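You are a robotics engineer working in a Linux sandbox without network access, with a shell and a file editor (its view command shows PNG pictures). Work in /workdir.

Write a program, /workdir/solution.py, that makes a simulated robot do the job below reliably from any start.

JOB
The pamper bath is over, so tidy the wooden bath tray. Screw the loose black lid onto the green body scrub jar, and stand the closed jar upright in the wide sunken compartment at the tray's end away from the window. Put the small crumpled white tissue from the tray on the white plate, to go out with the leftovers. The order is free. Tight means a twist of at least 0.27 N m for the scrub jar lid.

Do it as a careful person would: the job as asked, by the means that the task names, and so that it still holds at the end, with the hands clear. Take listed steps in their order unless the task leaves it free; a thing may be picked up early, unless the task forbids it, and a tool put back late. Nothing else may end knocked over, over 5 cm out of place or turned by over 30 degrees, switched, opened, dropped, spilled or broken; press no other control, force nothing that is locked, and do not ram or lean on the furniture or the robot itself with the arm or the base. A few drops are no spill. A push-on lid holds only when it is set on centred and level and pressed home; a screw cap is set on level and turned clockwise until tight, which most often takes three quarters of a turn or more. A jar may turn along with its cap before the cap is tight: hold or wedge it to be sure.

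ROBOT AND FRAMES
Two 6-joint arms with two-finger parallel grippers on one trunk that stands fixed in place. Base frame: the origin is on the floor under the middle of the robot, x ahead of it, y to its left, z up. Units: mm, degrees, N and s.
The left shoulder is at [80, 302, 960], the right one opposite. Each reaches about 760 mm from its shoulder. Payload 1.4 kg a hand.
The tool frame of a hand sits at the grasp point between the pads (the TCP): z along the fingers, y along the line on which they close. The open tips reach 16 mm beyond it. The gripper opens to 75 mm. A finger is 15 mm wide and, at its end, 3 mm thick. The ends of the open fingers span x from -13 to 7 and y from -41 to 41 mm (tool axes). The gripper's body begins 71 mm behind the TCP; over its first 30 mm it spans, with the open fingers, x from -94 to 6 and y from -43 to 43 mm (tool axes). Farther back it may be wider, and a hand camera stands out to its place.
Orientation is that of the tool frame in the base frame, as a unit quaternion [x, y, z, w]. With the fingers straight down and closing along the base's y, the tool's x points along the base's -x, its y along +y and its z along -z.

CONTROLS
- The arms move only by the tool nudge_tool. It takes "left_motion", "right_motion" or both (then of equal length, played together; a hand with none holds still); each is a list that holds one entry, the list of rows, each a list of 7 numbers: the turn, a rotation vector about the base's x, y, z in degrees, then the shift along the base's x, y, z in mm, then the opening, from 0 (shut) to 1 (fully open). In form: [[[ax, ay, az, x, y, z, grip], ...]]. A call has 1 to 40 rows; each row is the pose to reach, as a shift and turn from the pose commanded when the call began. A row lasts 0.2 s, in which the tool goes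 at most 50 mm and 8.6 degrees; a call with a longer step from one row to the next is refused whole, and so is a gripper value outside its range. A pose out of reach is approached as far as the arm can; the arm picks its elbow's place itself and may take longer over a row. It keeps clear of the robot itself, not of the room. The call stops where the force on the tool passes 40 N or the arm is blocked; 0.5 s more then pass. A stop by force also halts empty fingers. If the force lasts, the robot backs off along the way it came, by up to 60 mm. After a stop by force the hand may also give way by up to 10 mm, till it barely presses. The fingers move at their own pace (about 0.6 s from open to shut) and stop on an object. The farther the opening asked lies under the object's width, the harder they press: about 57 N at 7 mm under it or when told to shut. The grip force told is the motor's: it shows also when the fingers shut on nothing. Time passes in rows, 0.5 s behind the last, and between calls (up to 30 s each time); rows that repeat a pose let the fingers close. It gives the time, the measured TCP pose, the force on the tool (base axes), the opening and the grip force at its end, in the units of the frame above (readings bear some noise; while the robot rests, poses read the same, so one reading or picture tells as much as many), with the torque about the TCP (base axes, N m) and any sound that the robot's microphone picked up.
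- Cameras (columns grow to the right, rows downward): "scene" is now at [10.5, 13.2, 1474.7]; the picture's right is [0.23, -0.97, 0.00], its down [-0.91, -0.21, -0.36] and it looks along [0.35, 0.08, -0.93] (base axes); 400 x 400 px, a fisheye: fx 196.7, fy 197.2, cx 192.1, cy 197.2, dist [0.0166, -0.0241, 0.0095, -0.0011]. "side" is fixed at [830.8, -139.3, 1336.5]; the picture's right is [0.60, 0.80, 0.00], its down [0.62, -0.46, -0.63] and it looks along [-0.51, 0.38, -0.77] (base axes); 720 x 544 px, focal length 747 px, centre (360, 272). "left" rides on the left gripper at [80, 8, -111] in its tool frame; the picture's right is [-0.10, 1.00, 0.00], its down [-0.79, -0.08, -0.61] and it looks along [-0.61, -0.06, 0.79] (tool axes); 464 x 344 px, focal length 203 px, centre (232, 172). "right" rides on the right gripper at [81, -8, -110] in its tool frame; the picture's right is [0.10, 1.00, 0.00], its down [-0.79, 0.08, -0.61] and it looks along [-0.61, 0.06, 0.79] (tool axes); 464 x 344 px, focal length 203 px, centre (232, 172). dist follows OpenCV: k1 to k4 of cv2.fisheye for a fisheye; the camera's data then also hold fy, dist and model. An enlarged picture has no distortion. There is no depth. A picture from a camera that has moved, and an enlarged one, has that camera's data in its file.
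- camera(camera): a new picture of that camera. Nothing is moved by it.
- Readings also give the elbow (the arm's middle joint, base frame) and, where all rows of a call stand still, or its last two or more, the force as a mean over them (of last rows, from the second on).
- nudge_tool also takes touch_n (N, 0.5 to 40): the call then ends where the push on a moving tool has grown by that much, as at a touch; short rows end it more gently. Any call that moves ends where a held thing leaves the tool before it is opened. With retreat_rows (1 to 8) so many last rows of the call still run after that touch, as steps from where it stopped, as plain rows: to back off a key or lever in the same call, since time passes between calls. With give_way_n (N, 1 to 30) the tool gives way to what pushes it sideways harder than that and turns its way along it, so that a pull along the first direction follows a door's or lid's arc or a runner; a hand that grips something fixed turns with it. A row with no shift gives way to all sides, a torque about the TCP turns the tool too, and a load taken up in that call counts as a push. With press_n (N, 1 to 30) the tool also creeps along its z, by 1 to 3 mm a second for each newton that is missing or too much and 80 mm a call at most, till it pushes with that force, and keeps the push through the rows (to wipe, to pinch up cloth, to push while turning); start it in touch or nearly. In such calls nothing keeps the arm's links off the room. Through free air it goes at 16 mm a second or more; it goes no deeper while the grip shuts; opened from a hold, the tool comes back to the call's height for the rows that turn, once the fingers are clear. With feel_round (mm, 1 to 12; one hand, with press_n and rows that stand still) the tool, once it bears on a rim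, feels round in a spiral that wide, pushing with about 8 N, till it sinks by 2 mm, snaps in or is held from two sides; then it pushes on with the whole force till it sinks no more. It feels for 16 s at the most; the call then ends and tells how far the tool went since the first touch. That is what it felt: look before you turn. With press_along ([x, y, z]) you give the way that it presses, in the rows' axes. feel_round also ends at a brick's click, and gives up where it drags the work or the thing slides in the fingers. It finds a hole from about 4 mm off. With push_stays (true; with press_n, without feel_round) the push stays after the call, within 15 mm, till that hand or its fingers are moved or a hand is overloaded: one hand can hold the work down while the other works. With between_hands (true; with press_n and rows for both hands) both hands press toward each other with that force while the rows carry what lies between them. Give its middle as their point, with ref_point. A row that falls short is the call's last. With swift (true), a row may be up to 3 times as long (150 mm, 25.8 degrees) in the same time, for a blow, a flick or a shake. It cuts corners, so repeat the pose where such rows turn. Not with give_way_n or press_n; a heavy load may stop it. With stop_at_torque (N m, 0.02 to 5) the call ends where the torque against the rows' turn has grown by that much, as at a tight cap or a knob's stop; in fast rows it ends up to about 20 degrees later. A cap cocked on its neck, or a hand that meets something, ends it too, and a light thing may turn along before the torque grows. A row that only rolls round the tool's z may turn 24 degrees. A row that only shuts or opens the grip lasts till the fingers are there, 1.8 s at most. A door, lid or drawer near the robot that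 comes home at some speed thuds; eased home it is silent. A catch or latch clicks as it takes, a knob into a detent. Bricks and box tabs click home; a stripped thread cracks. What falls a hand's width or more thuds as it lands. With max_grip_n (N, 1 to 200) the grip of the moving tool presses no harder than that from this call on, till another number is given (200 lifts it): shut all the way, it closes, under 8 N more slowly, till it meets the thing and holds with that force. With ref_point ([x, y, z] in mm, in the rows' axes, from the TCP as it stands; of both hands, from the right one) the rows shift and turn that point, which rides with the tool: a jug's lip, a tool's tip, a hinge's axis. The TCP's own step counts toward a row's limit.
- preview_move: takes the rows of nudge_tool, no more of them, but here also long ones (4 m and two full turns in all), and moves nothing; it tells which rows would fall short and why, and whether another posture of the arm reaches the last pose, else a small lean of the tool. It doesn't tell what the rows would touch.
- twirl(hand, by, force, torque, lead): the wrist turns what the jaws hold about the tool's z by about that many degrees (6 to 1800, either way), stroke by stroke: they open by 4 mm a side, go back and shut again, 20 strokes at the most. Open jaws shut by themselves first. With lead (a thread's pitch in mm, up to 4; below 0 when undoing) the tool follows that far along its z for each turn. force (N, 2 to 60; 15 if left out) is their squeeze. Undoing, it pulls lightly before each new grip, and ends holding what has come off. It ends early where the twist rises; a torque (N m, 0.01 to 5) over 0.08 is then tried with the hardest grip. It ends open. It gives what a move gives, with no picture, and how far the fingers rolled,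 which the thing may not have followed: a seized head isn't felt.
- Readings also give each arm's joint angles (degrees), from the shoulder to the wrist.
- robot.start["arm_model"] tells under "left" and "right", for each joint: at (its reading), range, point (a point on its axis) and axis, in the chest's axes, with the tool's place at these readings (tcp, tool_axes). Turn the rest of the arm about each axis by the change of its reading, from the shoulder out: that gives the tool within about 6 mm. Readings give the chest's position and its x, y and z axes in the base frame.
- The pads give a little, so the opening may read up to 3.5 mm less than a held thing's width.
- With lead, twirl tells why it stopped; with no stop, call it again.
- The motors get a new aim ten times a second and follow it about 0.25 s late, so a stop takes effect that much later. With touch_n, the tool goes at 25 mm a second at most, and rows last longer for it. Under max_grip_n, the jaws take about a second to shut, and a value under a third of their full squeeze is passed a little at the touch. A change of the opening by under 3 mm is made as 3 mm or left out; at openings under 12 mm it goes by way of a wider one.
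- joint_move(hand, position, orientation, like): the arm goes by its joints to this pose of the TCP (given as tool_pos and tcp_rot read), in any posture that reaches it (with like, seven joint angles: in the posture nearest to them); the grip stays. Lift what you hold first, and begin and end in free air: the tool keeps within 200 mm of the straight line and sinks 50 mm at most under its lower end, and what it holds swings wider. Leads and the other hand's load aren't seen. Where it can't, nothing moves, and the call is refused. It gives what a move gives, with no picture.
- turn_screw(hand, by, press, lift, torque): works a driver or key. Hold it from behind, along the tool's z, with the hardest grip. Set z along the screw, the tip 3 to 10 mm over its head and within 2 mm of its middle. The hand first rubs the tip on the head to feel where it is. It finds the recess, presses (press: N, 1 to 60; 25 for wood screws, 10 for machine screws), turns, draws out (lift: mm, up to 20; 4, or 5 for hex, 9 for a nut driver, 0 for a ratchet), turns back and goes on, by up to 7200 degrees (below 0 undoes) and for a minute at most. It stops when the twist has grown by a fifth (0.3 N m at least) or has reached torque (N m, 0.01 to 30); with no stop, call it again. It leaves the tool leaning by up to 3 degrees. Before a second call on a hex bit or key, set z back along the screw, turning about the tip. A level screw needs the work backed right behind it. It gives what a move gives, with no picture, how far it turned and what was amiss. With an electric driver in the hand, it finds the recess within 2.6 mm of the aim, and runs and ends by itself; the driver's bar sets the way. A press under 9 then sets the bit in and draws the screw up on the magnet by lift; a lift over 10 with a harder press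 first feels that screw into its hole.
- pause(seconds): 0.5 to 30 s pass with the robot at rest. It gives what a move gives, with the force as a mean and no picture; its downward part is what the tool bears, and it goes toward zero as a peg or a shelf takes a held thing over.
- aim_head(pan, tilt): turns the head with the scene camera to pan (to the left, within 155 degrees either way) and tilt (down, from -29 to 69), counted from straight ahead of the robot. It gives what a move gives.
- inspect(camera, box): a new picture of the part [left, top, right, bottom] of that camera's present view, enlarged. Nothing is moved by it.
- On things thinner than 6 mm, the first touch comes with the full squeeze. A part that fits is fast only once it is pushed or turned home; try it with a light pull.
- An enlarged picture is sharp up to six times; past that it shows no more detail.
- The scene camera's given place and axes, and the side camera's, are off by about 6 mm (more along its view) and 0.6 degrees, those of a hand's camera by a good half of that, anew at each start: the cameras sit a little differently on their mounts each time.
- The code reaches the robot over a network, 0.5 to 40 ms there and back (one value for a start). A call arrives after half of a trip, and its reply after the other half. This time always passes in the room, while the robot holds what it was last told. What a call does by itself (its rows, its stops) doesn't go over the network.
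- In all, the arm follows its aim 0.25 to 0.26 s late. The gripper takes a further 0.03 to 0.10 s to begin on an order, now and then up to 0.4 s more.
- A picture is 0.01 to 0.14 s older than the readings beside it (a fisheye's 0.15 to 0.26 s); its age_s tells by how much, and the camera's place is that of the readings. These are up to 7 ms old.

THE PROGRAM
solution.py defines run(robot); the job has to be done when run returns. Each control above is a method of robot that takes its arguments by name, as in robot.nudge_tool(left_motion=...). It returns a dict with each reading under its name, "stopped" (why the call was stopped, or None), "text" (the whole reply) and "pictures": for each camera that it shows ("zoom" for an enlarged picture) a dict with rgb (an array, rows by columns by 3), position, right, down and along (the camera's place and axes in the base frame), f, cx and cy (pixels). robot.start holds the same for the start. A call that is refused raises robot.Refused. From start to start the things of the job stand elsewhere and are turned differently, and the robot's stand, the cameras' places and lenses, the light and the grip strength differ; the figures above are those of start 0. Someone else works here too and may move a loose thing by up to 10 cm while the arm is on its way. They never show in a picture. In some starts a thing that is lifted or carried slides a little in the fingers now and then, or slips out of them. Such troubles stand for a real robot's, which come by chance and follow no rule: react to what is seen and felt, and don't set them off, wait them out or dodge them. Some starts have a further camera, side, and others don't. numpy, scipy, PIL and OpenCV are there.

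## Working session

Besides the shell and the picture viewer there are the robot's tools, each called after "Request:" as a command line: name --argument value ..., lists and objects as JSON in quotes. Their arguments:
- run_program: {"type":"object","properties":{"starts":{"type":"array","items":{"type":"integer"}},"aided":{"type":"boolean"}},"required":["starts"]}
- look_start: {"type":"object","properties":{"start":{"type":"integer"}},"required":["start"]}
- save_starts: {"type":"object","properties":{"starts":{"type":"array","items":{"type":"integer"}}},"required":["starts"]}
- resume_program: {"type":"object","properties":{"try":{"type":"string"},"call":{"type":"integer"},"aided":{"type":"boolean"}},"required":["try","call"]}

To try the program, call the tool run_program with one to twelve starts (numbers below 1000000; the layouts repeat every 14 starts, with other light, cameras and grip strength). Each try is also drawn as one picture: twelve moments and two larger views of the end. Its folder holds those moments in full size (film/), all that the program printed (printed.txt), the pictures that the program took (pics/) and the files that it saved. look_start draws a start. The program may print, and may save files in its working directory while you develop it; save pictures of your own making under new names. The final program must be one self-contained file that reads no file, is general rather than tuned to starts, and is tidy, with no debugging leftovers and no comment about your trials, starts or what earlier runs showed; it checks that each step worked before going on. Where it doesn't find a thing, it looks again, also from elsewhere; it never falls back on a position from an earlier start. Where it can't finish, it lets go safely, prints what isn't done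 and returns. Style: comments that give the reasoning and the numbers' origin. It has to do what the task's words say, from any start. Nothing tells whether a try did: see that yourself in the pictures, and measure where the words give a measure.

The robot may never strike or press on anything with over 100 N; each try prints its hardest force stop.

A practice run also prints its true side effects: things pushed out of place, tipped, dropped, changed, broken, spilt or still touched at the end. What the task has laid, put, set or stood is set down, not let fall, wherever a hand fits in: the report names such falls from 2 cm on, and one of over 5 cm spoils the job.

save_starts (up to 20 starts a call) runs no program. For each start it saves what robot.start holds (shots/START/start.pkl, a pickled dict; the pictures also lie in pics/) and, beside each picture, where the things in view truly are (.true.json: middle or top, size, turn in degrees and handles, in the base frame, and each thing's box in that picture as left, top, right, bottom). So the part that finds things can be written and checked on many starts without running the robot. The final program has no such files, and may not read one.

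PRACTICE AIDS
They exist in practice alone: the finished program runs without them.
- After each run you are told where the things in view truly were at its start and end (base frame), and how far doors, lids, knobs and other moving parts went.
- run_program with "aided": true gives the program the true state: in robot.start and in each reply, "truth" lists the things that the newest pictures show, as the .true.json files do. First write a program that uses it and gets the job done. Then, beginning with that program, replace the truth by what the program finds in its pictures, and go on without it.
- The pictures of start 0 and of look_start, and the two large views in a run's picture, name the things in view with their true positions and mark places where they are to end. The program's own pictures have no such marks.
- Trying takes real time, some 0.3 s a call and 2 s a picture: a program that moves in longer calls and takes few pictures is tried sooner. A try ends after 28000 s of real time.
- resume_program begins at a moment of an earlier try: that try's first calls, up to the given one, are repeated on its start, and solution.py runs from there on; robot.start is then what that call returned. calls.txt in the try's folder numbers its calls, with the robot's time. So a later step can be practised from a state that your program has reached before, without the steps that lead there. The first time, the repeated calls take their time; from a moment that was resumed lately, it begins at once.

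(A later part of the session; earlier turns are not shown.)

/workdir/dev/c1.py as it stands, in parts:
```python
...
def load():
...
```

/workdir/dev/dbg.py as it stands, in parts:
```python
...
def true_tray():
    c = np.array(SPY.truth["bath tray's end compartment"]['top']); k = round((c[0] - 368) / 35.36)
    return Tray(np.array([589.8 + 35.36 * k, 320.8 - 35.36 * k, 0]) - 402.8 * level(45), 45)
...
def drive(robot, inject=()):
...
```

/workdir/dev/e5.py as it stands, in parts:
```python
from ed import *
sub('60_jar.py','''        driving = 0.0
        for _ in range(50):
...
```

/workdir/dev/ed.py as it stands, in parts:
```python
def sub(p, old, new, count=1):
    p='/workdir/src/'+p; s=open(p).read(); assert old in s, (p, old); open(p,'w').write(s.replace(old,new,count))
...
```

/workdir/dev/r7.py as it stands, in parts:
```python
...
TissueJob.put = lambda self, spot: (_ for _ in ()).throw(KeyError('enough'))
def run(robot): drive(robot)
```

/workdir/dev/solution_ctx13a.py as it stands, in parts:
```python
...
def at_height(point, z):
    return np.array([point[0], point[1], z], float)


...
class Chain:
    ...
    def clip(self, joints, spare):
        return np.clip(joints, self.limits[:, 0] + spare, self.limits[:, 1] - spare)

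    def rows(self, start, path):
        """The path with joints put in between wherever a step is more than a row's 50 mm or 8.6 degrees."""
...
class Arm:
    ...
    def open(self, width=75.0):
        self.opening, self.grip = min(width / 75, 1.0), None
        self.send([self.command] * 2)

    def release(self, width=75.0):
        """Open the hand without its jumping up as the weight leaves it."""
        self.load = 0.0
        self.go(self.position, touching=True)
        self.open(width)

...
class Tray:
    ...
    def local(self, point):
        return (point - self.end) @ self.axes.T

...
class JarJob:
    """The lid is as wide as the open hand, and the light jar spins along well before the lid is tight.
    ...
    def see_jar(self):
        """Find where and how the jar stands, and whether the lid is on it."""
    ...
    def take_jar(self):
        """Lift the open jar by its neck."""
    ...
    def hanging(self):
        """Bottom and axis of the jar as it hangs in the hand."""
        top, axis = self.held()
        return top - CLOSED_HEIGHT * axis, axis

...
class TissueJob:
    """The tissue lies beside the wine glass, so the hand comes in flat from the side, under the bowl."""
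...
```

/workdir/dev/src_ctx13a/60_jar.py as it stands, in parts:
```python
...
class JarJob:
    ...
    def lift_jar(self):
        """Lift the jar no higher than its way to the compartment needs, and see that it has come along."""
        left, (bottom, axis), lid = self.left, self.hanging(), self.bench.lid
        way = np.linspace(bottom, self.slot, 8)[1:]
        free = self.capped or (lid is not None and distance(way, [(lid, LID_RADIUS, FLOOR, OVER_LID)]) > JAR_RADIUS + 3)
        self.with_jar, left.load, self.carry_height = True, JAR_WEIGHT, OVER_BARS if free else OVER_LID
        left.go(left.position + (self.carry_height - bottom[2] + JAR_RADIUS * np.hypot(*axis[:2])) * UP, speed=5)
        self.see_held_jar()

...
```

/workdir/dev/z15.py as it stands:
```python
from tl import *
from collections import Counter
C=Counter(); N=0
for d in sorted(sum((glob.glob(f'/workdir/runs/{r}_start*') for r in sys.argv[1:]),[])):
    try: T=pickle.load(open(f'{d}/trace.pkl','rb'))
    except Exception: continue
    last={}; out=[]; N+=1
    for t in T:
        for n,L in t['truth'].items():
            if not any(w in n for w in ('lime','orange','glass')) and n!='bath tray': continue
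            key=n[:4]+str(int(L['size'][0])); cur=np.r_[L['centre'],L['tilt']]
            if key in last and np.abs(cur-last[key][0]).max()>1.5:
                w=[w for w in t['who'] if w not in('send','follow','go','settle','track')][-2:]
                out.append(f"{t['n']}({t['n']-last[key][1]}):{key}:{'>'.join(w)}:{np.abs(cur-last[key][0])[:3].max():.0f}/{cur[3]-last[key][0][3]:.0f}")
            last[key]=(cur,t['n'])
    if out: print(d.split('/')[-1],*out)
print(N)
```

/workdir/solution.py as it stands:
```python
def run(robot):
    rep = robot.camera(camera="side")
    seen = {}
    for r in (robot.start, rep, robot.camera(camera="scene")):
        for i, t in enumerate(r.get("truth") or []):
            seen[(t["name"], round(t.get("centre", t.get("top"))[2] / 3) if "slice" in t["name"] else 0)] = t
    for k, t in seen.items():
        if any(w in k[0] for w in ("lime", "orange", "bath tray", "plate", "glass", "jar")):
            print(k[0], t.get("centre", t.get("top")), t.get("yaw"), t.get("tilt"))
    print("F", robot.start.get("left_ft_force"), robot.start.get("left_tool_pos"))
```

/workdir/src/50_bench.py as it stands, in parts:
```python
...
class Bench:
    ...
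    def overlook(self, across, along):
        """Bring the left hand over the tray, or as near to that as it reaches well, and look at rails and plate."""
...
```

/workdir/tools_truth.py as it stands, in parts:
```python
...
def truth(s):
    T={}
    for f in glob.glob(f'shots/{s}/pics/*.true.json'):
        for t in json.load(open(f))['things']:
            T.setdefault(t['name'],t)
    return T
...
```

Request:
resume_program --try "091_start7033" --call 17 --aided true

```text
start 7033: the program ran to its end; ended at 27 s after 2 calls; force stops 0; side effects: scrub jar is still touched; picture: runs/096_start7033/film.png
truly, at the start (base frame, mm): body scrub jar middle [466.0, 151.0, 629.0], turned 169.0 degrees; bath tray's end compartment top [438.0, 28.0, 570.0], turned -45.0 degrees; crumpled tissue middle [665.0, 365.0, 604.0], turned -15.0 degrees; snack plate middle [643.0, 202.0, 598.0], turned -45.0 degrees; crumpled wrapper middle [631.0, 328.0, 599.0], turned -35.0 degrees; scrub jar lid middle [552.0, 71.0, 595.0], turned -45.0 degrees; orange slice middle [722.0, 334.0, 733.0], turned -52.0 degrees; wine glass middle [733.0, 345.0, 697.0], turned -45.0 degrees; lime slice middle [733.0, 346.0, 721.0], turned -50.0 degrees; orange slice middle [743.0, 355.0, 722.0], turned -44.0 degrees; chocolate bar middle [691.0, 235.0, 604.0], turned -56.0 degrees; bath tray middle [660.0, 250.0, 580.0], turned -45.0 degrees; cheese slice middle [677.0, 165.0, 606.0], turned -33.0 degrees; cheese slice middle [675.0, 165.0, 602.0], turned -38.0 degrees
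truly, at the end (base frame, mm): body scrub jar middle [467.0, 151.0, 629.0], turned 168.0 degrees; bath tray's end compartment top [438.0, 28.0, 570.0], turned -45.0 degrees; crumpled tissue middle [665.0, 365.0, 604.0], turned -15.0 degrees; snack plate middle [643.0, 202.0, 598.0], turned -45.0 degrees; scrub jar lid middle [552.0, 71.0, 595.0], turned -45.0 degrees; cheese slice middle [675.0, 165.0, 602.0], turned -38.0 degrees; cheese slice middle [677.0, 165.0, 606.0], turned -33.0 degrees; chocolate bar middle [691.0, 235.0, 604.0], turned -56.0 degrees; crumpled wrapper middle [631.0, 328.0, 599.0], turned -35.0 degrees; bath tray middle [660.0, 250.0, 580.0], turned -45.0 degrees; orange slice middle [722.0, 334.0, 733.0], turned -52.0 degrees; wine glass middle [733.0, 345.0, 697.0], turned -45.0 degrees; lime slice middle [733.0, 346.0, 721.0], turned -50.0 degrees; orange slice middle [743.0, 355.0, 722.0], turned -44.0 degrees; make-up cloth middle [849.0, 162.0, 647.0], its own corners [[813.0, 120.0, 594.0], [895.0, 201.0, 603.0], [883.0, 199.0, 591.0], [797.0, 122.0, 597.0]], 12% lying open; wire book rest middle [852.0, 198.0, 667.0], turned to -0.0 degrees (shut 0.0, open 35.0)
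truly, parts that move: wire book rest turns from 0 (shut) to 35 (open) degrees: -0 at the start, -0 to -0 on the way, -0 at the end
body scrub jar [467.0, 151.0, 629.0] 168.0 0
bath tray's end compartment [438.0, 28.0, 570.0] -45.0 None
snack plate [643.0, 202.0, 598.0] -45.0 0
scrub jar lid [552.0, 71.0, 595.0] -45.0 0
bath tray [660.0, 250.0, 580.0] -45.0 0
orange slice [722.0, 334.0, 733.0] -52.0 32
wine glass [733.0, 345.0, 697.0] -45.0 0
lime slice [733.0, 346.0, 721.0] -50.0 55
orange slice [743.0, 355.0, 722.0] -44.0 55
F [-1.9, 0.9, 2.2] [467.9, 148.3, 672.4]
```

Request:
resume_program --try "091_start7033" --call 18 --aided true

```text
start 7033: the program ran to its end; ended at 28 s after 2 calls; force stops 0; side effects: scrub jar is still touched; picture: runs/097_start7033/film.png
truly, at the start (base frame, mm): body scrub jar middle [466.0, 151.0, 629.0], turned 169.0 degrees; bath tray's end compartment top [438.0, 28.0, 570.0], turned -45.0 degrees; crumpled tissue middle [665.0, 365.0, 604.0], turned -15.0 degrees; snack plate middle [643.0, 202.0, 598.0], turned -45.0 degrees; crumpled wrapper middle [631.0, 328.0, 599.0], turned -35.0 degrees; scrub jar lid middle [552.0, 71.0, 595.0], turned -45.0 degrees; orange slice middle [722.0, 334.0, 733.0], turned -52.0 degrees; wine glass middle [733.0, 345.0, 697.0], turned -45.0 degrees; lime slice middle [733.0, 346.0, 721.0], turned -50.0 degrees; orange slice middle [743.0, 355.0, 722.0], turned -44.0 degrees; chocolate bar middle [691.0, 235.0, 604.0], turned -56.0 degrees; bath tray middle [660.0, 250.0, 580.0], turned -45.0 degrees; cheese slice middle [677.0, 165.0, 606.0], turned -33.0 degrees; cheese slice middle [675.0, 165.0, 602.0], turned -38.0 degrees
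truly, at the end (base frame, mm): body scrub jar middle [467.0, 151.0, 629.0], turned 168.0 degrees; bath tray's end compartment top [438.0, 28.0, 570.0], turned -45.0 degrees; crumpled tissue middle [665.0, 365.0, 604.0], turned -15.0 degrees; snack plate middle [643.0, 202.0, 598.0], turned -45.0 degrees; scrub jar lid middle [552.0, 71.0, 595.0], turned -45.0 degrees; cheese slice middle [675.0, 165.0, 602.0], turned -38.0 degrees; cheese slice middle [677.0, 165.0, 606.0], turned -33.0 degrees; chocolate bar middle [691.0, 235.0, 604.0], turned -56.0 degrees; crumpled wrapper middle [631.0, 328.0, 599.0], turned -35.0 degrees; bath tray middle [660.0, 250.0, 580.0], turned -45.0 degrees; orange slice middle [722.0, 334.0, 733.0], turned -52.0 degrees; wine glass middle [733.0, 345.0, 697.0], turned -45.0 degrees; lime slice middle [733.0, 346.0, 721.0], turned -50.0 degrees; orange slice middle [743.0, 355.0, 722.0], turned -44.0 degrees; make-up cloth middle [849.0, 162.0, 647.0], its own corners [[813.0, 120.0, 594.0], [895.0, 201.0, 603.0], [883.0, 199.0, 591.0], [797.0, 122.0, 597.0]], 12% lying open; wire book rest middle [852.0, 198.0, 667.0], turned to -0.0 degrees (shut 0.0, open 35.0)
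truly, parts that move: wire book rest turns from 0 (shut) to 35 (open) degrees: -0 at the start, -0 to -0 on the way, -0 at the end
body scrub jar [467.0, 151.0, 629.0] 168.0 0
bath tray's end compartment [438.0, 28.0, 570.0] -45.0 None
snack plate [643.0, 202.0, 598.0] -45.0 0
scrub jar lid [552.0, 71.0, 595.0] -45.0 0
bath tray [660.0, 250.0, 580.0] -45.0 0
orange slice [722.0, 334.0, 733.0] -52.0 32
wine glass [733.0, 345.0, 697.0] -45.0 0
lime slice [733.0, 346.0, 721.0] -50.0 55
orange slice [743.0, 355.0, 722.0] -44.0 55
F [1.9, -0.4, 2.3] [468.2, 147.8, 672.7]
```

```bash
cd /workdir; ./build; cd dev; python3 z15.py 03{0,1,2,3,4,5,6,7,8,9} 04{0,1,2,3,4,5,6,7,8,9} 05{0,1,2,3,4,5,6,7,8,9} 06{4,5} | cut -c1-420
```

```text
1716 solution.py
039_start3 113(1):lime64:take>jaws:2/-6 113(1):oran54:take>jaws:3/-8 114(3):oran58:work>take:1/-6
039_start6 115(1):lime64:take>jaws:1/-2 115(1):oran54:take>jaws:2/-5 116(3):oran58:work>take:2/-2
042_start12 69(23):oran54:work>stand_jar:2/-4
042_start15 216(170):oran54:work>take:2/-4
042_start18 98(1):oran58:close_jar>screw:1/-2 98(1):lime64:close_jar>screw:1/-2 104(1):oran58:close_jar>screw:13/-41 104(1):lime64:close_jar>screw:6/-41 105(1):oran58:close_jar>screw:3/-9 105(1):lime64:close_jar>screw:4/-9
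042_start19 20(1):oran58:take_jar>lift_jar:2/-2 20(1):lime64:take_jar>lift_jar:1/-2
042_start20 87(1):oran58:close_jar>screw:5/-11 87(1):lime64:close_jar>screw:4/-9 88(1):oran58:close_jar>screw:0/-19 88(1):lime64:close_jar>screw:3/-21 89(1):oran58:close_jar>screw:4/-2 89(1):lime64:close_jar>screw:3/-2 90(1):oran58:close_jar>screw:5/6 90(1):lime64:close_jar>screw:2/6 91(1):oran58:close_jar>screw:4/2 91(1):lime64:close_jar>screw:1/2 119(55):oran54:survey>park:5/-15
045_start14 134(1):oran54:take>grasp:2/-3
045_start24 20(1):oran58:take_jar>grasp:2/-12 20(1):lime64:take_jar>grasp:3/-12 21(1):oran58:take_jar>lift_jar:6/-23 21(1):lime64:take_jar>lift_jar:5/-23 55(1):oran58:close_jar>put_lid:1/2 55(1):lime64:close_jar>put_lid:1/2
045_start25 124(1):lime64:take>grasp:3/-15 124(1):oran54:take>grasp:4/-15 125(3):oran58:work>take:2/-16
045_start26 127(1):oran54:take>grasp:2/-3
049_start28 163(1):oran54:take>grasp:1/-2
049_start29 26(17):oran54:park>glide:2/-5
049_start32 62(3):oran54:start_thread>sweep:2/-3
049_start33 69(4):oran58:close_jar>swing_jar:1/-2 69(4):lime64:close_jar>swing_jar:1/-2 177(118):oran54:work>take:2/-6
055_start38 49(37):oran54:put_lid>travel:1/-2
059_start14 133(1):oran54:take>grasp:2/-3
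064_start51 144(1):oran54:take>grasp:2/-3
064_start54 185(1):lime64:g>take:2/-9 185(65):oran54:g>take:1/-6 186(1):lime64:take>grasp:1/-4 186(1):wine94:take>grasp:2/0 186(1):oran54:take>grasp:3/-6 187(3):oran58:recover>back_off:1/-13
065_start54 153(1):lime64:take>grasp:2/-12 153(1):oran54:take>grasp:4/-15 154(3):oran58:g>take:3/-12
065_start56 72(1):bath234:close_jar>put_lid:2/0 72(1):lime64:close_jar>put_lid:4/-33 72(1):oran54:close_jar>put_lid:17/-13 73(1):lime64:close_jar>put_lid:4/-7 73(1):oran54:close_jar>put_lid:9/-5 75(2):lime64:start_thread>sweep:5/6 75(2):oran54:start_thread>sweep:4/-6 131(69):oran58:survey>park:16/-33
065_start57 137(1):oran58:put>open:11/-46 137(1):lime64:put>open:6/-46 138(1):oran58:g>put:2/-5 138(1):lime64:g>put:2/-5 162(33):oran54:g>put:6/-28
85
```

```bash
cd /workdir; cat dev/f4.py; cat dev/r4.py | head -60; cat build
```

```text
# dev: pinch the tissue again and again, count how often the fruit in the glass stirs
import numpy as np
RISE = 5
VARIANT, CYCLES, SEED, RATE, PRE = 'n6', 14, 1, 1.0, 8
def state(r):
    T = {t['name'][:9] + str(int(t.get('size', [0])[0])): t for t in r.get('truth') or []}
    return [T[k]['tilt'] for k in sorted(T) if k[:4] in ('lime', 'oran')]
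def tis(r): return [t for t in r['truth'] if 'tissue' in t['name']][0]
def run(robot):
    last, rng, out = state(robot.start), np.random.default_rng(SEED), []
    home = np.array(robot.start['left_tool_pos']) - np.array(tis(robot.start)['centre']) * [1, 0, 0] + [0, -1.5, 0]
    print('start', last)
    def move(tag, g, rows, **k):
        nonlocal last
        r = robot.nudge_tool(left_motion=[[[*map(float, row), g / 75] for row in rows]], **k)
        if len(state(r)) == 3 and state(r) != last:
            last = state(r); print(' cycle', c, tag, 'w', r['left_grip_width'], 'gf', r['left_grip_force'], last)
        return r
    up = lambda zs: [(0, 0, 0, 0, 0, z) for z in zs]
    yaw, r = 0, robot.start
    c = -1
    for k in range(12):
        if r['left_tool_pos'][2] > robot.start['left_tool_pos'][2] + RISE - 0.5: break
        r = move('rise', 54, up([2, 2]))
    print('risen', np.array(r['left_tool_pos']) - robot.start['left_tool_pos'])
    for c in range(CYCLES):
        before = tis(r)
        if VARIANT == 'scoop':
            move('preload', 44, up([PRE / 2, PRE]), max_grip_n=6)
            r = move('scoop', 0, up(RATE * np.arange(1, 13)), max_grip_n=6)
        elif VARIANT.startswith('n'):
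            r = move('shut', 0, up([0, 0]), max_grip_n=float(VARIANT[1:]))
        elif VARIANT == 'fast':
            r = move('shut', 25, up([0, 0]), max_grip_n=200)
        t = tis(r); out.append(f"{t['centre'][2] - 604:.0f}/{t['yaw'] - before['yaw']:.0f}/w{r['left_grip_width']:.0f}")
        if last[0] < 50: break
        r = move('open', 48, up([0, 0]))
        new = rng.uniform(-12, 3); aim = robot.start['left_tool_pos'] + np.array([2, -1.0, RISE]) + [0, rng.uniform(-2.5, 2.5), 0]
        r = move('shift', 48, [(0, 0, s * (new - yaw), 0, 0, s * (-14 if VARIANT == 'scoop' else 0)) for s in (.5, 1, 1)]); yaw = new
        for k in range(6):
            e = aim - r['left_tool_pos']
            if np.abs(e).max() < 1.5: break
            r = move('aim', 48, [(0, 0, 0, *(0.8 * e))] * 2)
    print('cycles', len(out), *out)
class Resumed:
    def __init__(s, r):
        s.r, s.Refused = r, r.Refused
        rep = r.nudge_tool(left_motion=[[[0] * 6 + [1.0]] * 2], right_motion=[[[0] * 6 + [1.0]] * 2])
        n = os.getcwd().split('start')[-1]
        import glob
        st = pickle.load(open(sorted(glob.glob(f'/workdir/runs/*_start{n}/shots.pkl'))[0], 'rb'))[0]
        s.start = {**st, **rep, 'pictures': {c: r.camera(camera=c)['pictures'][c] for c in ('left', 'right')}}
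    def __getattr__(s, n): return getattr(s.r, n)
def run(robot):
    s = int(os.getcwd().split('start')[-1])
    if robot.start['time_s'] > 1: drive(Resumed(robot))
    else: drive(robot, PLANS.get(s, []))
OPEN = lambda share: [(['stand_jar', 'swing_jar', 'settle'], 0, share, 'up')]
SHUT = lambda share: [(['close_jar', 'swing_jar', 'settle'], 0, share, 'up')]
PLANS = {45: OPEN(0.55), 46: OPEN(0.6), 47: OPEN(0.65), 48: OPEN(0.7), 33: SHUT(0.9), 49: SHUT(0.9)}
#!/bin/bash
# ./build -> final program; ./build rN -> development run with dev/dbg.py + dev/rN.py
cd /workdir
if [ -z "$1" ]; then cat src/*.py > solution.py; else cat src/*.py dev/dbg.py dev/$1.py > solution.py; fi
python3 -m py_compile solution.py && wc -l solution.py
```

```bash
cd /workdir; cat > dev/h2.py <<'E'
# dev: grasp and lift the open jar again and again, count how often the fruit in the glass stirs
import numpy as np
np.set_printoptions(precision=1, suppress=True)
VARIANT, CYCLES, SEED = 'firm', 30, 1
def state(r):
    T = {t['name'][:9] + str(int(t.get('size', [0])[0])): t for t in r.get('truth') or []}
    return {k: T[k]['tilt'] for k in sorted(T) if k[:4] in ('lime', 'oran')}
def jar(r): return [t for t in r['truth'] if t['name'] == 'body scrub jar'][0]
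def run(robot):
    last, rng, out = state(robot.start), np.random.default_rng(SEED), []
    print('start', last, jar(robot.start)['centre'])
    rel = np.array(robot.start['left_tool_pos']) - jar(robot.start)['centre']
    def move(tag, g, rows, **k):
        r = robot.nudge_tool(left_motion=[[[*map(float, row), g / 75] for row in rows]], **k)
        s = state(r)
        if any(k in last and s[k] != last[k] for k in s):
            print(' cycle', c, tag, 'w', r['left_grip_width'], 'F', r['left_ft_force'], s, jar(r)['centre'], jar(r)['tilt'])
        last.update(s)
        if r['stopped']: print(' cycle', c, tag, r['stopped'][:60])
        return r
    up = lambda zs: [(0, 0, 0, 0, 0, z) for z in zs]
    LIFT = np.array([0.04, 0.2, 0.45, 0.75, 0.94, 1, 1]) * 20
    for c in range(CYCLES):
        r = move('lift', 0, up(LIFT))
        if VARIANT == 'light': r = move('firm', 0, up([0, 0]), max_grip_n=200)
        out.append(f"{jar(r)['centre'][2] - 629:.0f}")
        if r['left_grip_width'] < 50: break
        for k in range(10):
            r = move('down', 0, up([-2, -4, -4]) if k else up([-4, -8, -11, -13, -13]))
            if jar(r)['centre'][2] <= 629: break
        r = move('down', 0, up([-1, -2, -2]))
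        r = move('open', 75, up([0, 0]))
        aim = jar(r)['centre'] + rel + rng.uniform(-1.5, 1.5, 3)
        for k in range(6):
            e = aim - r['left_tool_pos']
            if np.abs(e).max() < 1.0: break
            r = move('aim', 75, [(0, 0, 0, *(0.9 * e))] * 2)
        r = move('shut', 0, up([0, 0]), max_grip_n=6)
        if VARIANT == 'firm': r = move('firm', 0, up([0, 0]), max_grip_n=200)
    print('cycles', len(out), *out, last, jar(r)['centre'], r['time_s'])
E
cp dev/h2.py solution.py
```

```text
(no output)
```

Request:
resume_program --try "091_start7033" --call 18 --aided true

```text
start 7033: the program crashed; ended at 719 s after 564 calls; force stops 1, the hardest at 40 N; side effects: scrub jar tipped; scrub jar was dropped, not set down; body scrub jar was let fall 38 cm into its place; picture: runs/098_start7033/film.png
truly, at the start (base frame, mm): body scrub jar middle [466.0, 151.0, 629.0], turned 169.0 degrees; bath tray's end compartment top [438.0, 28.0, 570.0], turned -45.0 degrees; crumpled tissue middle [665.0, 365.0, 604.0], turned -15.0 degrees; snack plate middle [643.0, 202.0, 598.0], turned -45.0 degrees; crumpled wrapper middle [631.0, 328.0, 599.0], turned -35.0 degrees; scrub jar lid middle [552.0, 71.0, 595.0], turned -45.0 degrees; orange slice middle [722.0, 334.0, 733.0], turned -52.0 degrees; wine glass middle [733.0, 345.0, 697.0], turned -45.0 degrees; lime slice middle [733.0, 346.0, 721.0], turned -50.0 degrees; orange slice middle [743.0, 355.0, 722.0], turned -44.0 degrees; chocolate bar middle [691.0, 235.0, 604.0], turned -56.0 degrees; bath tray middle [660.0, 250.0, 580.0], turned -45.0 degrees; cheese slice middle [677.0, 165.0, 606.0], turned -33.0 degrees; cheese slice middle [675.0, 165.0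, 602.0], turned -38.0 degrees
truly, at the end (base frame, mm): body scrub jar middle [328.0, 257.0, 248.0], turned 152.0 degrees; bath tray's end compartment top [439.0, 28.0, 570.0], turned -45.0 degrees; crumpled tissue middle [665.0, 365.0, 604.0], turned -15.0 degrees; snack plate middle [644.0, 202.0, 598.0], turned -45.0 degrees; scrub jar lid middle [552.0, 71.0, 595.0], turned -45.0 degrees; cheese slice middle [675.0, 166.0, 601.0], turned -39.0 degrees; cheese slice middle [676.0, 165.0, 606.0], turned -34.0 degrees; crumpled wrapper middle [631.0, 328.0, 599.0], turned -35.0 degrees; chocolate bar middle [691.0, 235.0, 604.0], turned -56.0 degrees; bath tray middle [661.0, 250.0, 580.0], turned -45.0 degrees; orange slice middle [722.0, 333.0, 735.0], turned -52.0 degrees; wine glass middle [733.0, 345.0, 697.0], turned -45.0 degrees; lime slice middle [733.0, 346.0, 721.0], turned -50.0 degrees; orange slice middle [743.0, 355.0, 722.0], turned -44.0 degrees; make-up cloth middle [850.0, 162.0, 647.0], its own corners [[813.0, 120.0, 594.0], [896.0, 201.0, 603.0], [884.0, 199.0, 591.0], [798.0, 122.0, 597.0]], 12% lying open; wire book rest middle [852.0, 198.0, 667.0], turned to -0.0 degrees (shut 0.0, open 35.0)
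truly, parts that move: wire book rest turns from 0 (shut) to 35 (open) degrees: -0 at the start, -0 to -0 on the way, -0 at the end
start {'lime slic64': 55, 'orange sl54': 32, 'orange sl58': 55} [467.0, 151.0, 629.0]
 cycle 0 lift w 67.2 F [4.5, -1.9, -5.6] {'lime slic64': 55, 'orange sl54': 29, 'orange sl58': 55} [462.0, 152.0, 632.0] 0
 cycle 12 aim stopped in row 2 (left hand): the force on the tool passed i
Traceback (most recent call last):
  File "solution.py", line 37, in run
    r = move('aim', 75, [(0, 0, 0, *(0.9 * e))] * 2)
  File "solution.py", line 14, in move
    r = robot.nudge_tool(left_motion=[[[*map(float, row), g / 75] for row in rows]], **k)
Refused: row 1 steps farther than a row can; nothing moved
```

```bash
cd /workdir; ./build; sed -n 1,50p src/40_things.py; cd dev; cat > h3.py <<'E'
import glob,pickle,numpy as np,sys
np.set_printoptions(precision=1,suppress=True)
S=np.sqrt(.5); rows=[]
for d in sorted(glob.glob('/workdir/runs/0[4-6]*_start*')):
    try: T=pickle.load(open(d+'/trace.pkl','rb'))
    except Exception: continue
    n=int(d.split('start')[-1]); tr={}; seq=[]
    for t in T:
        tr.update(t['truth'])
        if "bath tray's end compartment" not in tr or 'body scrub jar' not in tr: continue
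        c=np.array(tr["bath tray's end compartment"]['top']); k=round((c[0]-368)/35.36)
        e=np.array(tr['body scrub jar']['centre'])-[589.8+35.36*k,320.8-35.36*k,0]
        loc=np.array([S*(e[0]-e[1]),402.8+S*(e[0]+e[1]),e[2]])
        if 'take_jar' in t['who'] and t['name']=='nudge_tool': seq.append((t['who'],loc,tr['body scrub jar']['tilt']))
        if 'stand_jar' in t['who']: break
    if len(seq)>3 and 'lift_jar' in seq[-1][0]: rows.append((n%14,d.split('/')[-1],seq[-4][1],seq[-2][1]-seq[-4][1],seq[-1][1]-seq[-2][1],seq[-1][2]))
for r in sorted(rows,key=lambda r:(r[0],r[1])): print(*r)
E
python3 h3.py
```

```text
1716 solution.py


# ---------------------------------------------------------------- things

# Sizes of the things and heights above the floor, measured on them in the cameras' pictures.
DECK, FLOOR = 588.0, 570.0                            # the tray's top and the compartment's floor
RAIL, END_BAR, END_FOOT = 592.5, 595.2, 574.0         # the frame: top of its sides, top and foot of its end
TRAY_HALF = 117.4                                     # half its width
SLOT = 89.5                                           # middle of the wide compartment, from the tray's near end
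RIB = 477.0                                           # a low strip across the top, from the same end
PLATE_RADIUS, PLATE_RIM, PLATE_WELL = 97.4, 604.8, 593.0
JAR_RADIUS, BASE_RADIUS = 37.4, 35.0                  # its body, and the flat of its bottom
JAR_HEIGHT, CLOSED_HEIGHT = 82.0, 85.0
LABEL = (18.0, 55.5)                                  # the green label's edges, above the jar's bottom
THREAD_RADIUS, THREAD_DEPTHS = 34.3, (4.0, 8.6)       # the two white rings of the neck, below the rim
FALLEN = 35.0                                         # the jar topples at atan(35 / 41) = 40 degrees
LID_RADIUS, LID_HEIGHT = 37.4, 14.0
TISSUE_HEIGHT = 32.0
WRAPPER_RADIUS, WRAPPER_HEIGHT = 27.0, 22.0
GLASS_FOOT, GLASS_BOWL = 35.0, (47.0, 680.0, 806.0)   # radius; radius, bottom and top

# Outline of a finger as its camera sees it, in tool axes with y counted from the pad.
FINGER = np.array([[-25.4, 0, -14], [-9.3, 0, 10.5], [5.3, 0, 16], [6.4, 3, 16], [7, 7.8, -13.3], [7, 14.7, -30]])


def circle(radius, z=0.0, count=48):
    """Points of a ring and the way on from each."""
    points = ring(radius, z, count)
    return points, np.cross(UP, points) / radius


def stroke(start, end, spacing):
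    """Points along a line and the way on from each."""
    length = np.linalg.norm(end - start)
    count = max(int(length / spacing), 3)
    return start + np.outer(np.arange(count) + 0.5, end - start) / count, np.tile((end - start) / length, (count, 1))


def joined(pieces):
    """One outline made of several."""
    return tuple(np.vstack(part) for part in zip(*pieces))


class Tray:
    """Places on the tray: `across` to the right of its middle line, `along` from its near end toward the window."""

    def __init__(self, end, heading):
        self.end, self.heading = at_height(end, 0), heading
        self.axes = np.array([level(heading - 90), level(heading), UP])

0 042_start14 [-59.4 192.4 629. ] [0.7 0.7 0. ] [-0.7 -0.7 23. ] 0
0 045_start14 [-59.4 192.4 629. ] [0. 0. 0.] [-0.7 -0.7 21. ] 0
0 049_start28 [-59.4 192.4 629. ] [0.7 0.7 0. ] [ 0.  0. 22.] 0
0 052_start42 [-59.4 192.4 629. ] [ 0.7 -0.7  0. ] [-1.4 -1.4 20. ] 1
0 059_start14 [-59.4 192.4 629. ] [ 0.7 -0.7  0. ] [-1.4 -1.4 13. ] 1
0 065_start56 [-59.4 192.4 629. ] [1.4 0.  0. ] [-1.4 -1.4 12. ] 0
1 042_start15 [-45.3 178.2 629. ] [0.7 0.7 0. ] [-2.1 -2.1 22. ] 1
1 045_start15 [-45.3 178.2 629. ] [0. 0. 0.] [ 0.  -1.4 19. ] 1
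1 049_start29 [-48.8 177.5 629. ] [0. 0. 0.] [-2.1 -0.7 20. ] 0
1 052_start43 [-45.3 178.2 629. ] [0. 0. 0.] [-2.1 -0.7 21. ] 0
1 059_start29 [-45.3 178.2 629. ] [0. 0. 0.] [-0.7 -0.7 12. ] 0
1 065_start57 [-45.3 178.2 629. ] [ 0.7 -0.7  0. ] [-0.7  0.7 12. ] 1
2 042_start16 [-60.8 176.8 629. ] [0.7 0.7 0. ] [-0.7 -0.7 20. ] 1
2 049_start30 [-60.8 176.8 629. ] [1.4 1.4 0. ] [-1.4 -1.4 21. ] 1
2 052_start44 [-60.8 176.8 629. ] [1.4 0.  0. ] [-0.7  0.7 21. ] 0
3 041_start4315 [-40.8 193.1 629. ] [1.4 1.4 0. ] [ 0.  0. 20.] 0
3 042_start17 [-40.8 193.1 629. ] [0.7 0.7 0. ] [-3.5 -0.7 19. ] 1
3 045_start17 [-40.8 193.1 629. ] [1.4 0.  0. ] [-2.1 -0.7 19. ] 0
3 049_start31 [-40.8 193.1 629. ] [0.7 0.7 0. ] [-2.8 -1.4 19. ] 1
4 042_start18 [-56.4 177.5 629. ] [1.4 0.  0. ] [-2.1 -2.1 19. ] 0
4 044_start18 [-58.5 176.8 629. ] [1.4 0.  0. ] [-1.4  0.  20. ] 1
4 049_start32 [-58.5 176.8 629. ] [0. 0. 0.] [-2.1 -0.7 20. ] 1
4 059_start18 [-58.5 176.8 629. ] [0. 0. 0.] [-0.7 -0.7 11. ] 0
5 042_start19 [-67.5 195.2 629. ] [0.7 0.7 0. ] [ 0.   1.4 20. ] 1
5 044_start19 [-67.5 195.2 629. ] [0.7 0.7 0. ] [-1.4  0.  20. ] 1
5 049_start33 [-67.5 195.2 629. ] [ 0.7 -0.7  0. ] [-0.7 -0.7 21. ] 1
5 061_start7005 [-67.5 195.2 629. ] [0. 0. 0.] [-1.4 -1.4 10. ] 0
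6 042_start20 [-46.3 202.3 629. ] [ 0.7 -0.7  0. ] [-4.9 -0.7 18. ] 1
6 044_start20 [-46.3 202.3 629. ] [2.1 0.7 0. ] [-4.2 -1.4 18. ] 0
7 042_start21 [-52.3 189.5 629. ] [0.  1.4 0. ] [ 0.7  0.7 19. ] 1
7 049_start35 [-52.3 189.5 629. ] [0.  1.4 0. ] [-2.1 -0.7 20. ] 1
8 049_start36 [-42.9 206.5 629. ] [-0.7  0.7  0. ] [-2.1 -0.7 18. ] 0
8 064_start50 [-42.9 206.5 629. ] [0. 0. 0.] [-2.8 -1.4 10. ] 1
8 065_start50 [-42.9 206.5 629. ] [0.  1.4 0. ] [-4.9 -2.1  8. ] 1
9 042_start23 [-48.8 181.8 629. ] [0.7 0.7 0. ] [ 0.  0. 20.] 0
9 045_start23 [-48.8 181.8 629. ] [1.4 1.4 0. ] [ 0.7  0.7 21. ] 0
9 052_start37 [-48.8 181.8 629. ] [-0.7  0.7  0. ] [ 0.7 -0.7 21. ] 0
9 059_start23 [-48.8 181.8 629. ] [-0.7  0.7  0. ] [-0.7 -0.7 11. ] 0
9 064_start51 [-49.5 182.5 629. ] [0.7 0.7 0. ] [-0.7  0.7 11. ] 1
10 041_start10 [-46.3 176.8 629. ] [1.4 1.4 0. ] [-2.8 -1.4 17. ] 0
10 042_start10 [-46.3 176.8 629. ] [0. 0. 0.] [ 0.7 -0.7 19. ] 0
10 045_start24 [-46.3 176.8 629. ] [0.7 0.7 0. ] [-1.4 -1.4 17. ] 1
10 052_start38 [-46.3 176.8 629. ] [0. 0. 0.] [-2.1 -0.7 19. ] 0
10 059_start38 [-46.3 176.8 629. ] [0.  1.4 0. ] [-0.7 -0.7 10. ] 0
10 064_start52 [-46.3 176.8 629. ] [0.7 0.7 0. ] [-0.7 -0.7  9. ] 0
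10 065_start52 [-46.3 176.8 629. ] [0.  1.4 0. ] [-3.5 -2.1  8. ] 0
11 045_start25 [-68.4 176.8 629. ] [1.4 0.  0. ] [ 0.7  0.7 20. ] 1
11 052_start39 [-68.4 176.8 629. ] [0. 0. 0.] [ 0.  0. 20.] 0
11 064_start53 [-68.4 176.8 629. ] [0. 0. 0.] [ 0.7  0.7 11. ] 0
12 042_start12 [-38.7 176.8 629. ] [0. 0. 0.] [-1.4  0.  20. ] 1
12 045_start26 [-39.4 177.5 629. ] [1.4 0.  0. ] [-2.1 -0.7 19. ] 1
12 052_start40 [-38.7 176.8 629. ] [-0.7  0.7  0. ] [-2.1 -0.7 21. ] 1
12 064_start54 [-39.4 177.5 629. ] [1.4 0.  0. ] [-2.8 -1.4 48. ] 1
12 065_start54 [-39.4 177.5 629. ] [0. 0. 0.] [-2.1 -0.7 11. ] 1
13 042_start13 [-58.  179.6 629. ] [0.7 0.7 0. ] [ 0.7  0.7 20. ] 0
13 044_start13 [-58.  179.6 629. ] [-0.7  0.7  0. ] [-1.4 -1.4 20. ] 1
13 045_start27 [-58.  179.6 629. ] [0. 0. 0.] [ 0.  0. 20.] 0
13 052_start41 [-58.7 181.8 629. ] [0. 0. 0.] [ 0.7  0.7 21. ] 0
13 059_start41 [-58.7 180.3 629. ] [ 0.7 -0.7  0. ] [ 1.4  0.  10. ] 0
13 064_start55 [-58.  179.6 629. ] [0.7 0.7 0. ] [0. 0. 9.] 0
```

```bash
cd /workdir; cat > dev/r8.py <<'E'
# dev: lift the open jar from beside the rail again and again, count how often the fruit in the glass stirs
import io, contextlib
CYCLES = 22
def fruit():
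    return {t['name'][:4] + str(int(t['size'][0])): t['tilt'] for t in SPY.last.get('truth') or [] if t['name'][:4] in ('lime', 'oran')}
def work(self):
    bench, left, rng, last, out = self.bench, self.left, np.random.default_rng(1), {}, []
    def jar(): return true_tray().local(np.array(SPY.truth['body scrub jar']['centre']))
    def check(tag):
        s = fruit()
        if any(k in last and s[k] != last[k] for k in s): out.append(f'<{tag} {list(s.values())}>')
        last.update(s)
    with contextlib.redirect_stdout(io.StringIO()):
        bench.overlook(10, 190); self.see_jar(); check('start'); home = jar()
        lift = self.lift_jar
        def spied():
            check('grasp'); a = jar(); lift(); b = jar(); out.append(f'{a[0]:.0f}{b[0] - a[0]:+.0f}'); check('LIFT')
        self.lift_jar = spied
        try:
            for c in range(CYCLES):
                self.take_jar()
                aim = np.array([-67.0, home[1] + rng.uniform(-6, 6), 0])
                for z in (637, 635, 635):
                    e = (at_height(aim, z) - jar()) @ bench.tray.axes
                    if np.linalg.norm(e) > 1.2: left.go(left.position + e, speed=4)
                check('aim')
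                left.go(left.position - (jar()[2] - 628) * UP, speed=2, push=JAR_WEIGHT + 1.5); check('down')
                bench.jar = at_height(self.hanging()[0], DECK)
                left.release(); left.go(left.position + 30 * UP, speed=5); check('open')
                if SPY.truth['body scrub jar']['tilt'] > 2: out.append('on rail'); break
        except Trouble as e: out.append(str(e))
    print('CYCLES', *out)
JarJob.work = work
TissueJob.work = lambda self: None
def run(robot): drive(robot)
E
sed -i 's/^def run(robot): drive(robot)$/def run(robot):\n    with contextlib.redirect_stdout(io.StringIO()) as text: drive(robot)\n    print(*[l for l in text.getvalue().split("\\n") if l.startswith(("CYCLES", "CRASH", "Trouble"))], sep="\\n")/' dev/r8.py; ./build r8
```

```text
1845 solution.py
```

Request:
run_program --starts '[7033,19]' --aided true

```text
start 7033: the program ran to its end; ended at 627 s after 398 calls; force stops 0; side effects: lime slice was pushed out of place; picture: runs/099_start7033/film.png
truly, at the start (base frame, mm): body scrub jar middle [466.0, 151.0, 629.0], turned 169.0 degrees; bath tray's end compartment top [438.0, 28.0, 570.0], turned -45.0 degrees; crumpled tissue middle [665.0, 365.0, 604.0], turned -15.0 degrees; snack plate middle [643.0, 202.0, 598.0], turned -45.0 degrees; crumpled wrapper middle [631.0, 328.0, 599.0], turned -35.0 degrees; scrub jar lid middle [552.0, 71.0, 595.0], turned -45.0 degrees; orange slice middle [722.0, 334.0, 733.0], turned -52.0 degrees; wine glass middle [733.0, 345.0, 697.0], turned -45.0 degrees; lime slice middle [733.0, 346.0, 721.0], turned -50.0 degrees; orange slice middle [743.0, 355.0, 722.0], turned -44.0 degrees; chocolate bar middle [691.0, 235.0, 604.0], turned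 -56.0 degrees; bath tray middle [660.0, 250.0, 580.0], turned -45.0 degrees; cheese slice middle [677.0, 165.0, 606.0], turned -33.0 degrees; cheese slice middle [675.0, 165.0, 602.0], turned -38.0 degrees
truly, at the end (base frame, mm): body scrub jar middle [461.0, 149.0, 629.0], turned 162.0 degrees; bath tray's end compartment top [438.0, 29.0, 570.0], turned -45.0 degrees; crumpled tissue middle [665.0, 365.0, 604.0], turned -15.0 degrees; snack plate middle [644.0, 202.0, 598.0], turned -45.0 degrees
truly, parts that move: wire book rest turns from 0 (shut) to 35 (open) degrees: -0 at the start, -0 to -0 on the way, -0 at the end
CYCLES -67-1 <LIFT [29, 55, 55]> -67-3 <LIFT [28, 55, 55]> -66-3 -67-2 <LIFT [12, 25, 25]> <aim [13, 32, 32]> <down [10, 31, 31]> -70-3 -67+0 <LIFT [10, 29, 29]> <down [10, 30, 30]> -69+0 <LIFT [10, 29, 29]> -68-2 <LIFT [9, 32, 32]> -68-1 <down [10, 29, 29]> -70-2 <down [7, 29, 29]> <open [7, 28, 28]> -67-4 <LIFT [8, 28, 28]> -68-3 <LIFT [17, 33, 33]> -69+1 <LIFT [14, 31, 31]> <down [15, 31, 31]> <open [14, 32, 32]> -69-1 <LIFT [16, 33, 33]> -68-2 -69+0 <LIFT [16, 32, 32]> <down [13, 31, 31]> <open [13, 32, 32]> -68-4 <LIFT [10, 30, 30]> -69-1 <LIFT [7, 30, 30]> -69-3 <LIFT [8, 29, 29]> -70-1 -69-1 <LIFT [9, 29, 29]> <down [8, 29, 29]> -68-2 <LIFT [9, 30, 30]> <down [8, 29, 29]>

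start 19: the program ran to its end; ended at 599 s after 384 calls; force stops 0; side effects: lime slice was pushed out of place; picture: runs/099_start19/film.png
truly, at the start (base frame, mm): body scrub jar middle [466.0, 151.0, 629.0], turned 169.0 degrees; bath tray's end compartment top [438.0, 28.0, 570.0], turned -45.0 degrees; crumpled tissue middle [665.0, 365.0, 604.0], turned -15.0 degrees; snack plate middle [643.0, 202.0, 598.0], turned -45.0 degrees; crumpled wrapper middle [631.0, 328.0, 599.0], turned -35.0 degrees; orange slice middle [722.0, 334.0, 733.0], turned -52.0 degrees; wine glass middle [733.0, 345.0, 697.0], turned -45.0 degrees; lime slice middle [733.0, 346.0, 721.0], turned -50.0 degrees; orange slice middle [743.0, 355.0, 722.0], turned -44.0 degrees; scrub jar lid middle [552.0, 71.0, 595.0], turned -45.0 degrees; bath tray middle [660.0, 250.0, 580.0], turned -45.0 degrees; chocolate bar middle [691.0, 235.0, 604.0], turned -56.0 degrees; cheese slice middle [677.0, 165.0, 606.0], turned -33.0 degrees; cheese slice middle [675.0, 165.0, 602.0], turned -38.0 degrees
truly, at the end (base frame, mm): body scrub jar middle [462.0, 149.0, 629.0], turned 162.0 degrees; bath tray's end compartment top [438.0, 29.0, 570.0], turned -45.0 degrees; crumpled tissue middle [665.0, 365.0, 604.0], turned -15.0 degrees; snack plate middle [644.0, 202.0, 598.0], turned -45.0 degrees
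truly, parts that move: wire book rest turns from 0 (shut) to 35 (open) degrees: -0 at the start, -0 to -0 on the way, -0 at the end
CYCLES -67-3 -68+1 -67-2 <LIFT [29, 55, 55]> <down [25, 55, 55]> -68-2 -68-3 -69-3 -68-3 -69-1 -67-3 <LIFT [24, 55, 55]> -70-1 -69-1 -67-2 -69-1 <LIFT [24, 54, 54]> -69+0 -68-4 -69-3 -69+1 <LIFT [10, 10, 10]> <aim [7, 13, 13]> -67-3 <LIFT [11, 17, 17]> <aim [8, 15, 15]> -69-4 -70-1 -68-4 <LIFT [10, 17, 17]> <aim [9, 16, 16]> <down [9, 17, 17]> -69-4 <LIFT [10, 18, 18]> <aim [9, 18, 18]>
```

```bash
cd /workdir/dev; python3 - <<'E'
from ed import *
sub('60_jar.py', '''        left.go(left.position + (self.carry_height - bottom[2] + JAR_RADIUS * np.hypot(*axis[:2])) * UP, speed=5)
''', '''        rise = self.carry_height - bottom[2] + JAR_RADIUS * np.hypot(*axis[:2])
        # Scraping up a rail, it would jolt the tray and upset the fruit in the glass; the hand drifts by up to 5 mm.
        inward = -np.clip(tray.local(bottom)[0] / 7, -9, 9) * tray.axes[0]
        left.go(left.position + rise * UP + inward, speed=5)
''')
sub('60_jar.py', '''        left, (bottom, axis), lid = self.left, self.hanging(), self.bench.lid
''', '''        left, (bottom, axis), lid, tray = self.left, self.hanging(), self.bench.lid, self.bench.tray
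''')
E
sed -i 's/aim = np.array(\[-67.0/aim = np.array([-66.0/' r8.py; cd ..; ./build r8
```

```text
1848 solution.py
```

Request:
run_program --starts '[7033,19]' --aided true

```text
start 7033: the program ran to its end; ended at 625 s after 391 calls; force stops 0; side effects: none; picture: runs/100_start7033/film.png
truly, at the start (base frame, mm): body scrub jar middle [466.0, 151.0, 629.0], turned 169.0 degrees; bath tray's end compartment top [438.0, 28.0, 570.0], turned -45.0 degrees; crumpled tissue middle [665.0, 365.0, 604.0], turned -15.0 degrees; snack plate middle [643.0, 202.0, 598.0], turned -45.0 degrees; crumpled wrapper middle [631.0, 328.0, 599.0], turned -35.0 degrees; scrub jar lid middle [552.0, 71.0, 595.0], turned -45.0 degrees; orange slice middle [722.0, 334.0, 733.0], turned -52.0 degrees; wine glass middle [733.0, 345.0, 697.0], turned -45.0 degrees; lime slice middle [733.0, 346.0, 721.0], turned -50.0 degrees; orange slice middle [743.0, 355.0, 722.0], turned -44.0 degrees; chocolate bar middle [691.0, 235.0, 604.0], turned -56.0 degrees; bath tray middle [660.0, 250.0, 580.0], turned -45.0 degrees; cheese slice middle [677.0, 165.0, 606.0], turned -33.0 degrees; cheese slice middle [675.0, 165.0, 602.0], turned -38.0 degrees
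truly, at the end (base frame, mm): body scrub jar middle [462.0, 149.0, 629.0], turned 162.0 degrees; bath tray's end compartment top [438.0, 29.0, 570.0], turned -45.0 degrees; crumpled tissue middle [665.0, 365.0, 604.0], turned -15.0 degrees; snack plate middle [644.0, 202.0, 598.0], turned -45.0 degrees
truly, parts that move: wire book rest turns from 0 (shut) to 35 (open) degrees: -0 at the start, -0 to -0 on the way, -0 at the end
CYCLES -66+6 -69+7 -69+5 -69+8 -69+8 -68+7 -67+8 -67+6 -67+7 -69+7 -68+7 -69+6 <down [31, 55, 55]> -69+8 <LIFT [28, 55, 55]> -69+6 <LIFT [25, 55, 55]> -69+8 -67+5 <LIFT [24, 54, 54]> -69+7 -69+8 <down [23, 54, 54]> -67+6 -69+6 -68+6 -69+7

start 19: the program ran to its end; ended at 629 s after 400 calls; force stops 0; side effects: none; picture: runs/100_start19/film.png
truly, at the start (base frame, mm): body scrub jar middle [466.0, 151.0, 629.0], turned 169.0 degrees; bath tray's end compartment top [438.0, 28.0, 570.0], turned -45.0 degrees; crumpled tissue middle [665.0, 365.0, 604.0], turned -15.0 degrees; snack plate middle [643.0, 202.0, 598.0], turned -45.0 degrees; crumpled wrapper middle [631.0, 328.0, 599.0], turned -35.0 degrees; orange slice middle [722.0, 334.0, 733.0], turned -52.0 degrees; wine glass middle [733.0, 345.0, 697.0], turned -45.0 degrees; lime slice middle [733.0, 346.0, 721.0], turned -50.0 degrees; orange slice middle [743.0, 355.0, 722.0], turned -44.0 degrees; scrub jar lid middle [552.0, 71.0, 595.0], turned -45.0 degrees; bath tray middle [660.0, 250.0, 580.0], turned -45.0 degrees; chocolate bar middle [691.0, 235.0, 604.0], turned -56.0 degrees; cheese slice middle [677.0, 165.0, 606.0], turned -33.0 degrees; cheese slice middle [675.0, 165.0, 602.0], turned -38.0 degrees
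truly, at the end (base frame, mm): body scrub jar middle [463.0, 149.0, 629.0], turned 161.0 degrees; bath tray's end compartment top [438.0, 29.0, 570.0], turned -45.0 degrees; crumpled tissue middle [665.0, 365.0, 604.0], turned -15.0 degrees; snack plate middle [644.0, 202.0, 598.0], turned -45.0 degrees
truly, parts that move: wire book rest turns from 0 (shut) to 35 (open) degrees: -0 at the start, -0 to -0 on the way, -0 at the end
CYCLES -67+7 -67+7 <down [29, 55, 55]> -69+6 -69+7 -68+6 -69+7 -69+8 -69+6 <LIFT [28, 55, 55]> -67+4 -69+5 -67+6 -67+5 -68+4 -67+6 -69+6 -69+7 -68+7 -69+4 <LIFT [28, 54, 54]> -68+5 <LIFT [25, 54, 54]> <down [15, 42, 42]> -69+6 -69+6 <LIFT [13, 42, 42]> <down [10, 42, 42]> -68+6
```

```bash
cd /workdir; python3 - <<'E'
import pickle,glob,numpy as np
S=np.sqrt(.5)
T=pickle.load(open('runs/090_start84/trace.pkl','rb'))
for t in T:
    if "bath tray's end compartment" in t['truth']: print(t['truth']["bath tray's end compartment"]); break
for d in sorted(glob.glob('runs/05[2-9]_start*')+glob.glob('runs/06[145]_start*')):
    try: T=pickle.load(open(d+'/trace.pkl','rb'))
    except Exception: continue
    tr={}; R={}
    for t in T:
        tr.update(t['truth'])
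        if "bath tray's end compartment" not in tr or 'body scrub jar' not in t['truth']: continue
        c=np.array(tr["bath tray's end compartment"]['top']); k=round((c[0]-368)/35.36)
        e=np.array(tr['body scrub jar']['centre'])-[589.8+35.36*k,320.8-35.36*k,0]
        al=402.8+S*(e[0]+e[1])
        for w in ('stand_jar','put_lid','start_thread','lift_jar'):
            if w in t['who'] and e[2]<634 and al<130: R.setdefault(w,[]).append(al)
    print(d[5:],*[f'{w[:5]} {min(v):.0f}-{max(v):.0f}' for w,v in R.items()])
E
```

```text
{'name': "bath tray's end compartment", 'top': [368.0, 99.0, 570.0], 'size': [170.0, 72.0], 'yaw': -45.0}
052_start37 stand 87-90 put_l 90-90 start 83-98
052_start38 stand 82-82
052_start39 stand 84-88 put_l 87-87 start 95-98
052_start40 stand 89-91 put_l 89-89 start 84-98
052_start41 stand 87-90 put_l 89-90 start 98-98
052_start42 stand 87-88 put_l 87-88 start 95-98
052_start43 stand 89-90 put_l 89-91 start 83-98
052_start44 stand 89-91 put_l 89-89 start 83-97
054_start38 put_l 89-91 start 83-95 stand 90-90
055_start38 put_l 86-88 start 88-94 stand 86-87
056_start33
057_start33
059_start14 stand 87-88 put_l 87-88 start 91-98
059_start18 stand 89-93 put_l 91-91 start 93-98
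059_start23 stand 89-90 put_l 89-91 start 91-97
059_start29 stand 90-91 put_l 90-91 start 83-92
059_start38 stand 90-91 put_l 91-91 start 83-98
059_start41 stand 89-91 put_l 89-90 start 88-93
061_start7005 stand 86-89 put_l 86-88 start 83-98
064_start50 stand 89-91 put_l 89-90 start 83-94
064_start51 stand 88-89 put_l 88-88 start 83-93
064_start52 stand 88-90 put_l 88-89 start 87-93
064_start53 stand 87-91 put_l 86-88 start 83-91
064_start54 stand 76-91 put_l 90-90 start 87-98
064_start55 stand 87-91 put_l 90-91 start 95-98
065_start50 stand 89-91 put_l 89-91 start 83-98
065_start52 stand 89-91 put_l 89-91 start 87-94
065_start54 put_l 93-94 start 91-98 stand 88-89
065_start56 stand 85-87 put_l 84-85 start 85-91
065_start57 stand 87-89 put_l 87-88 start 83-94
```

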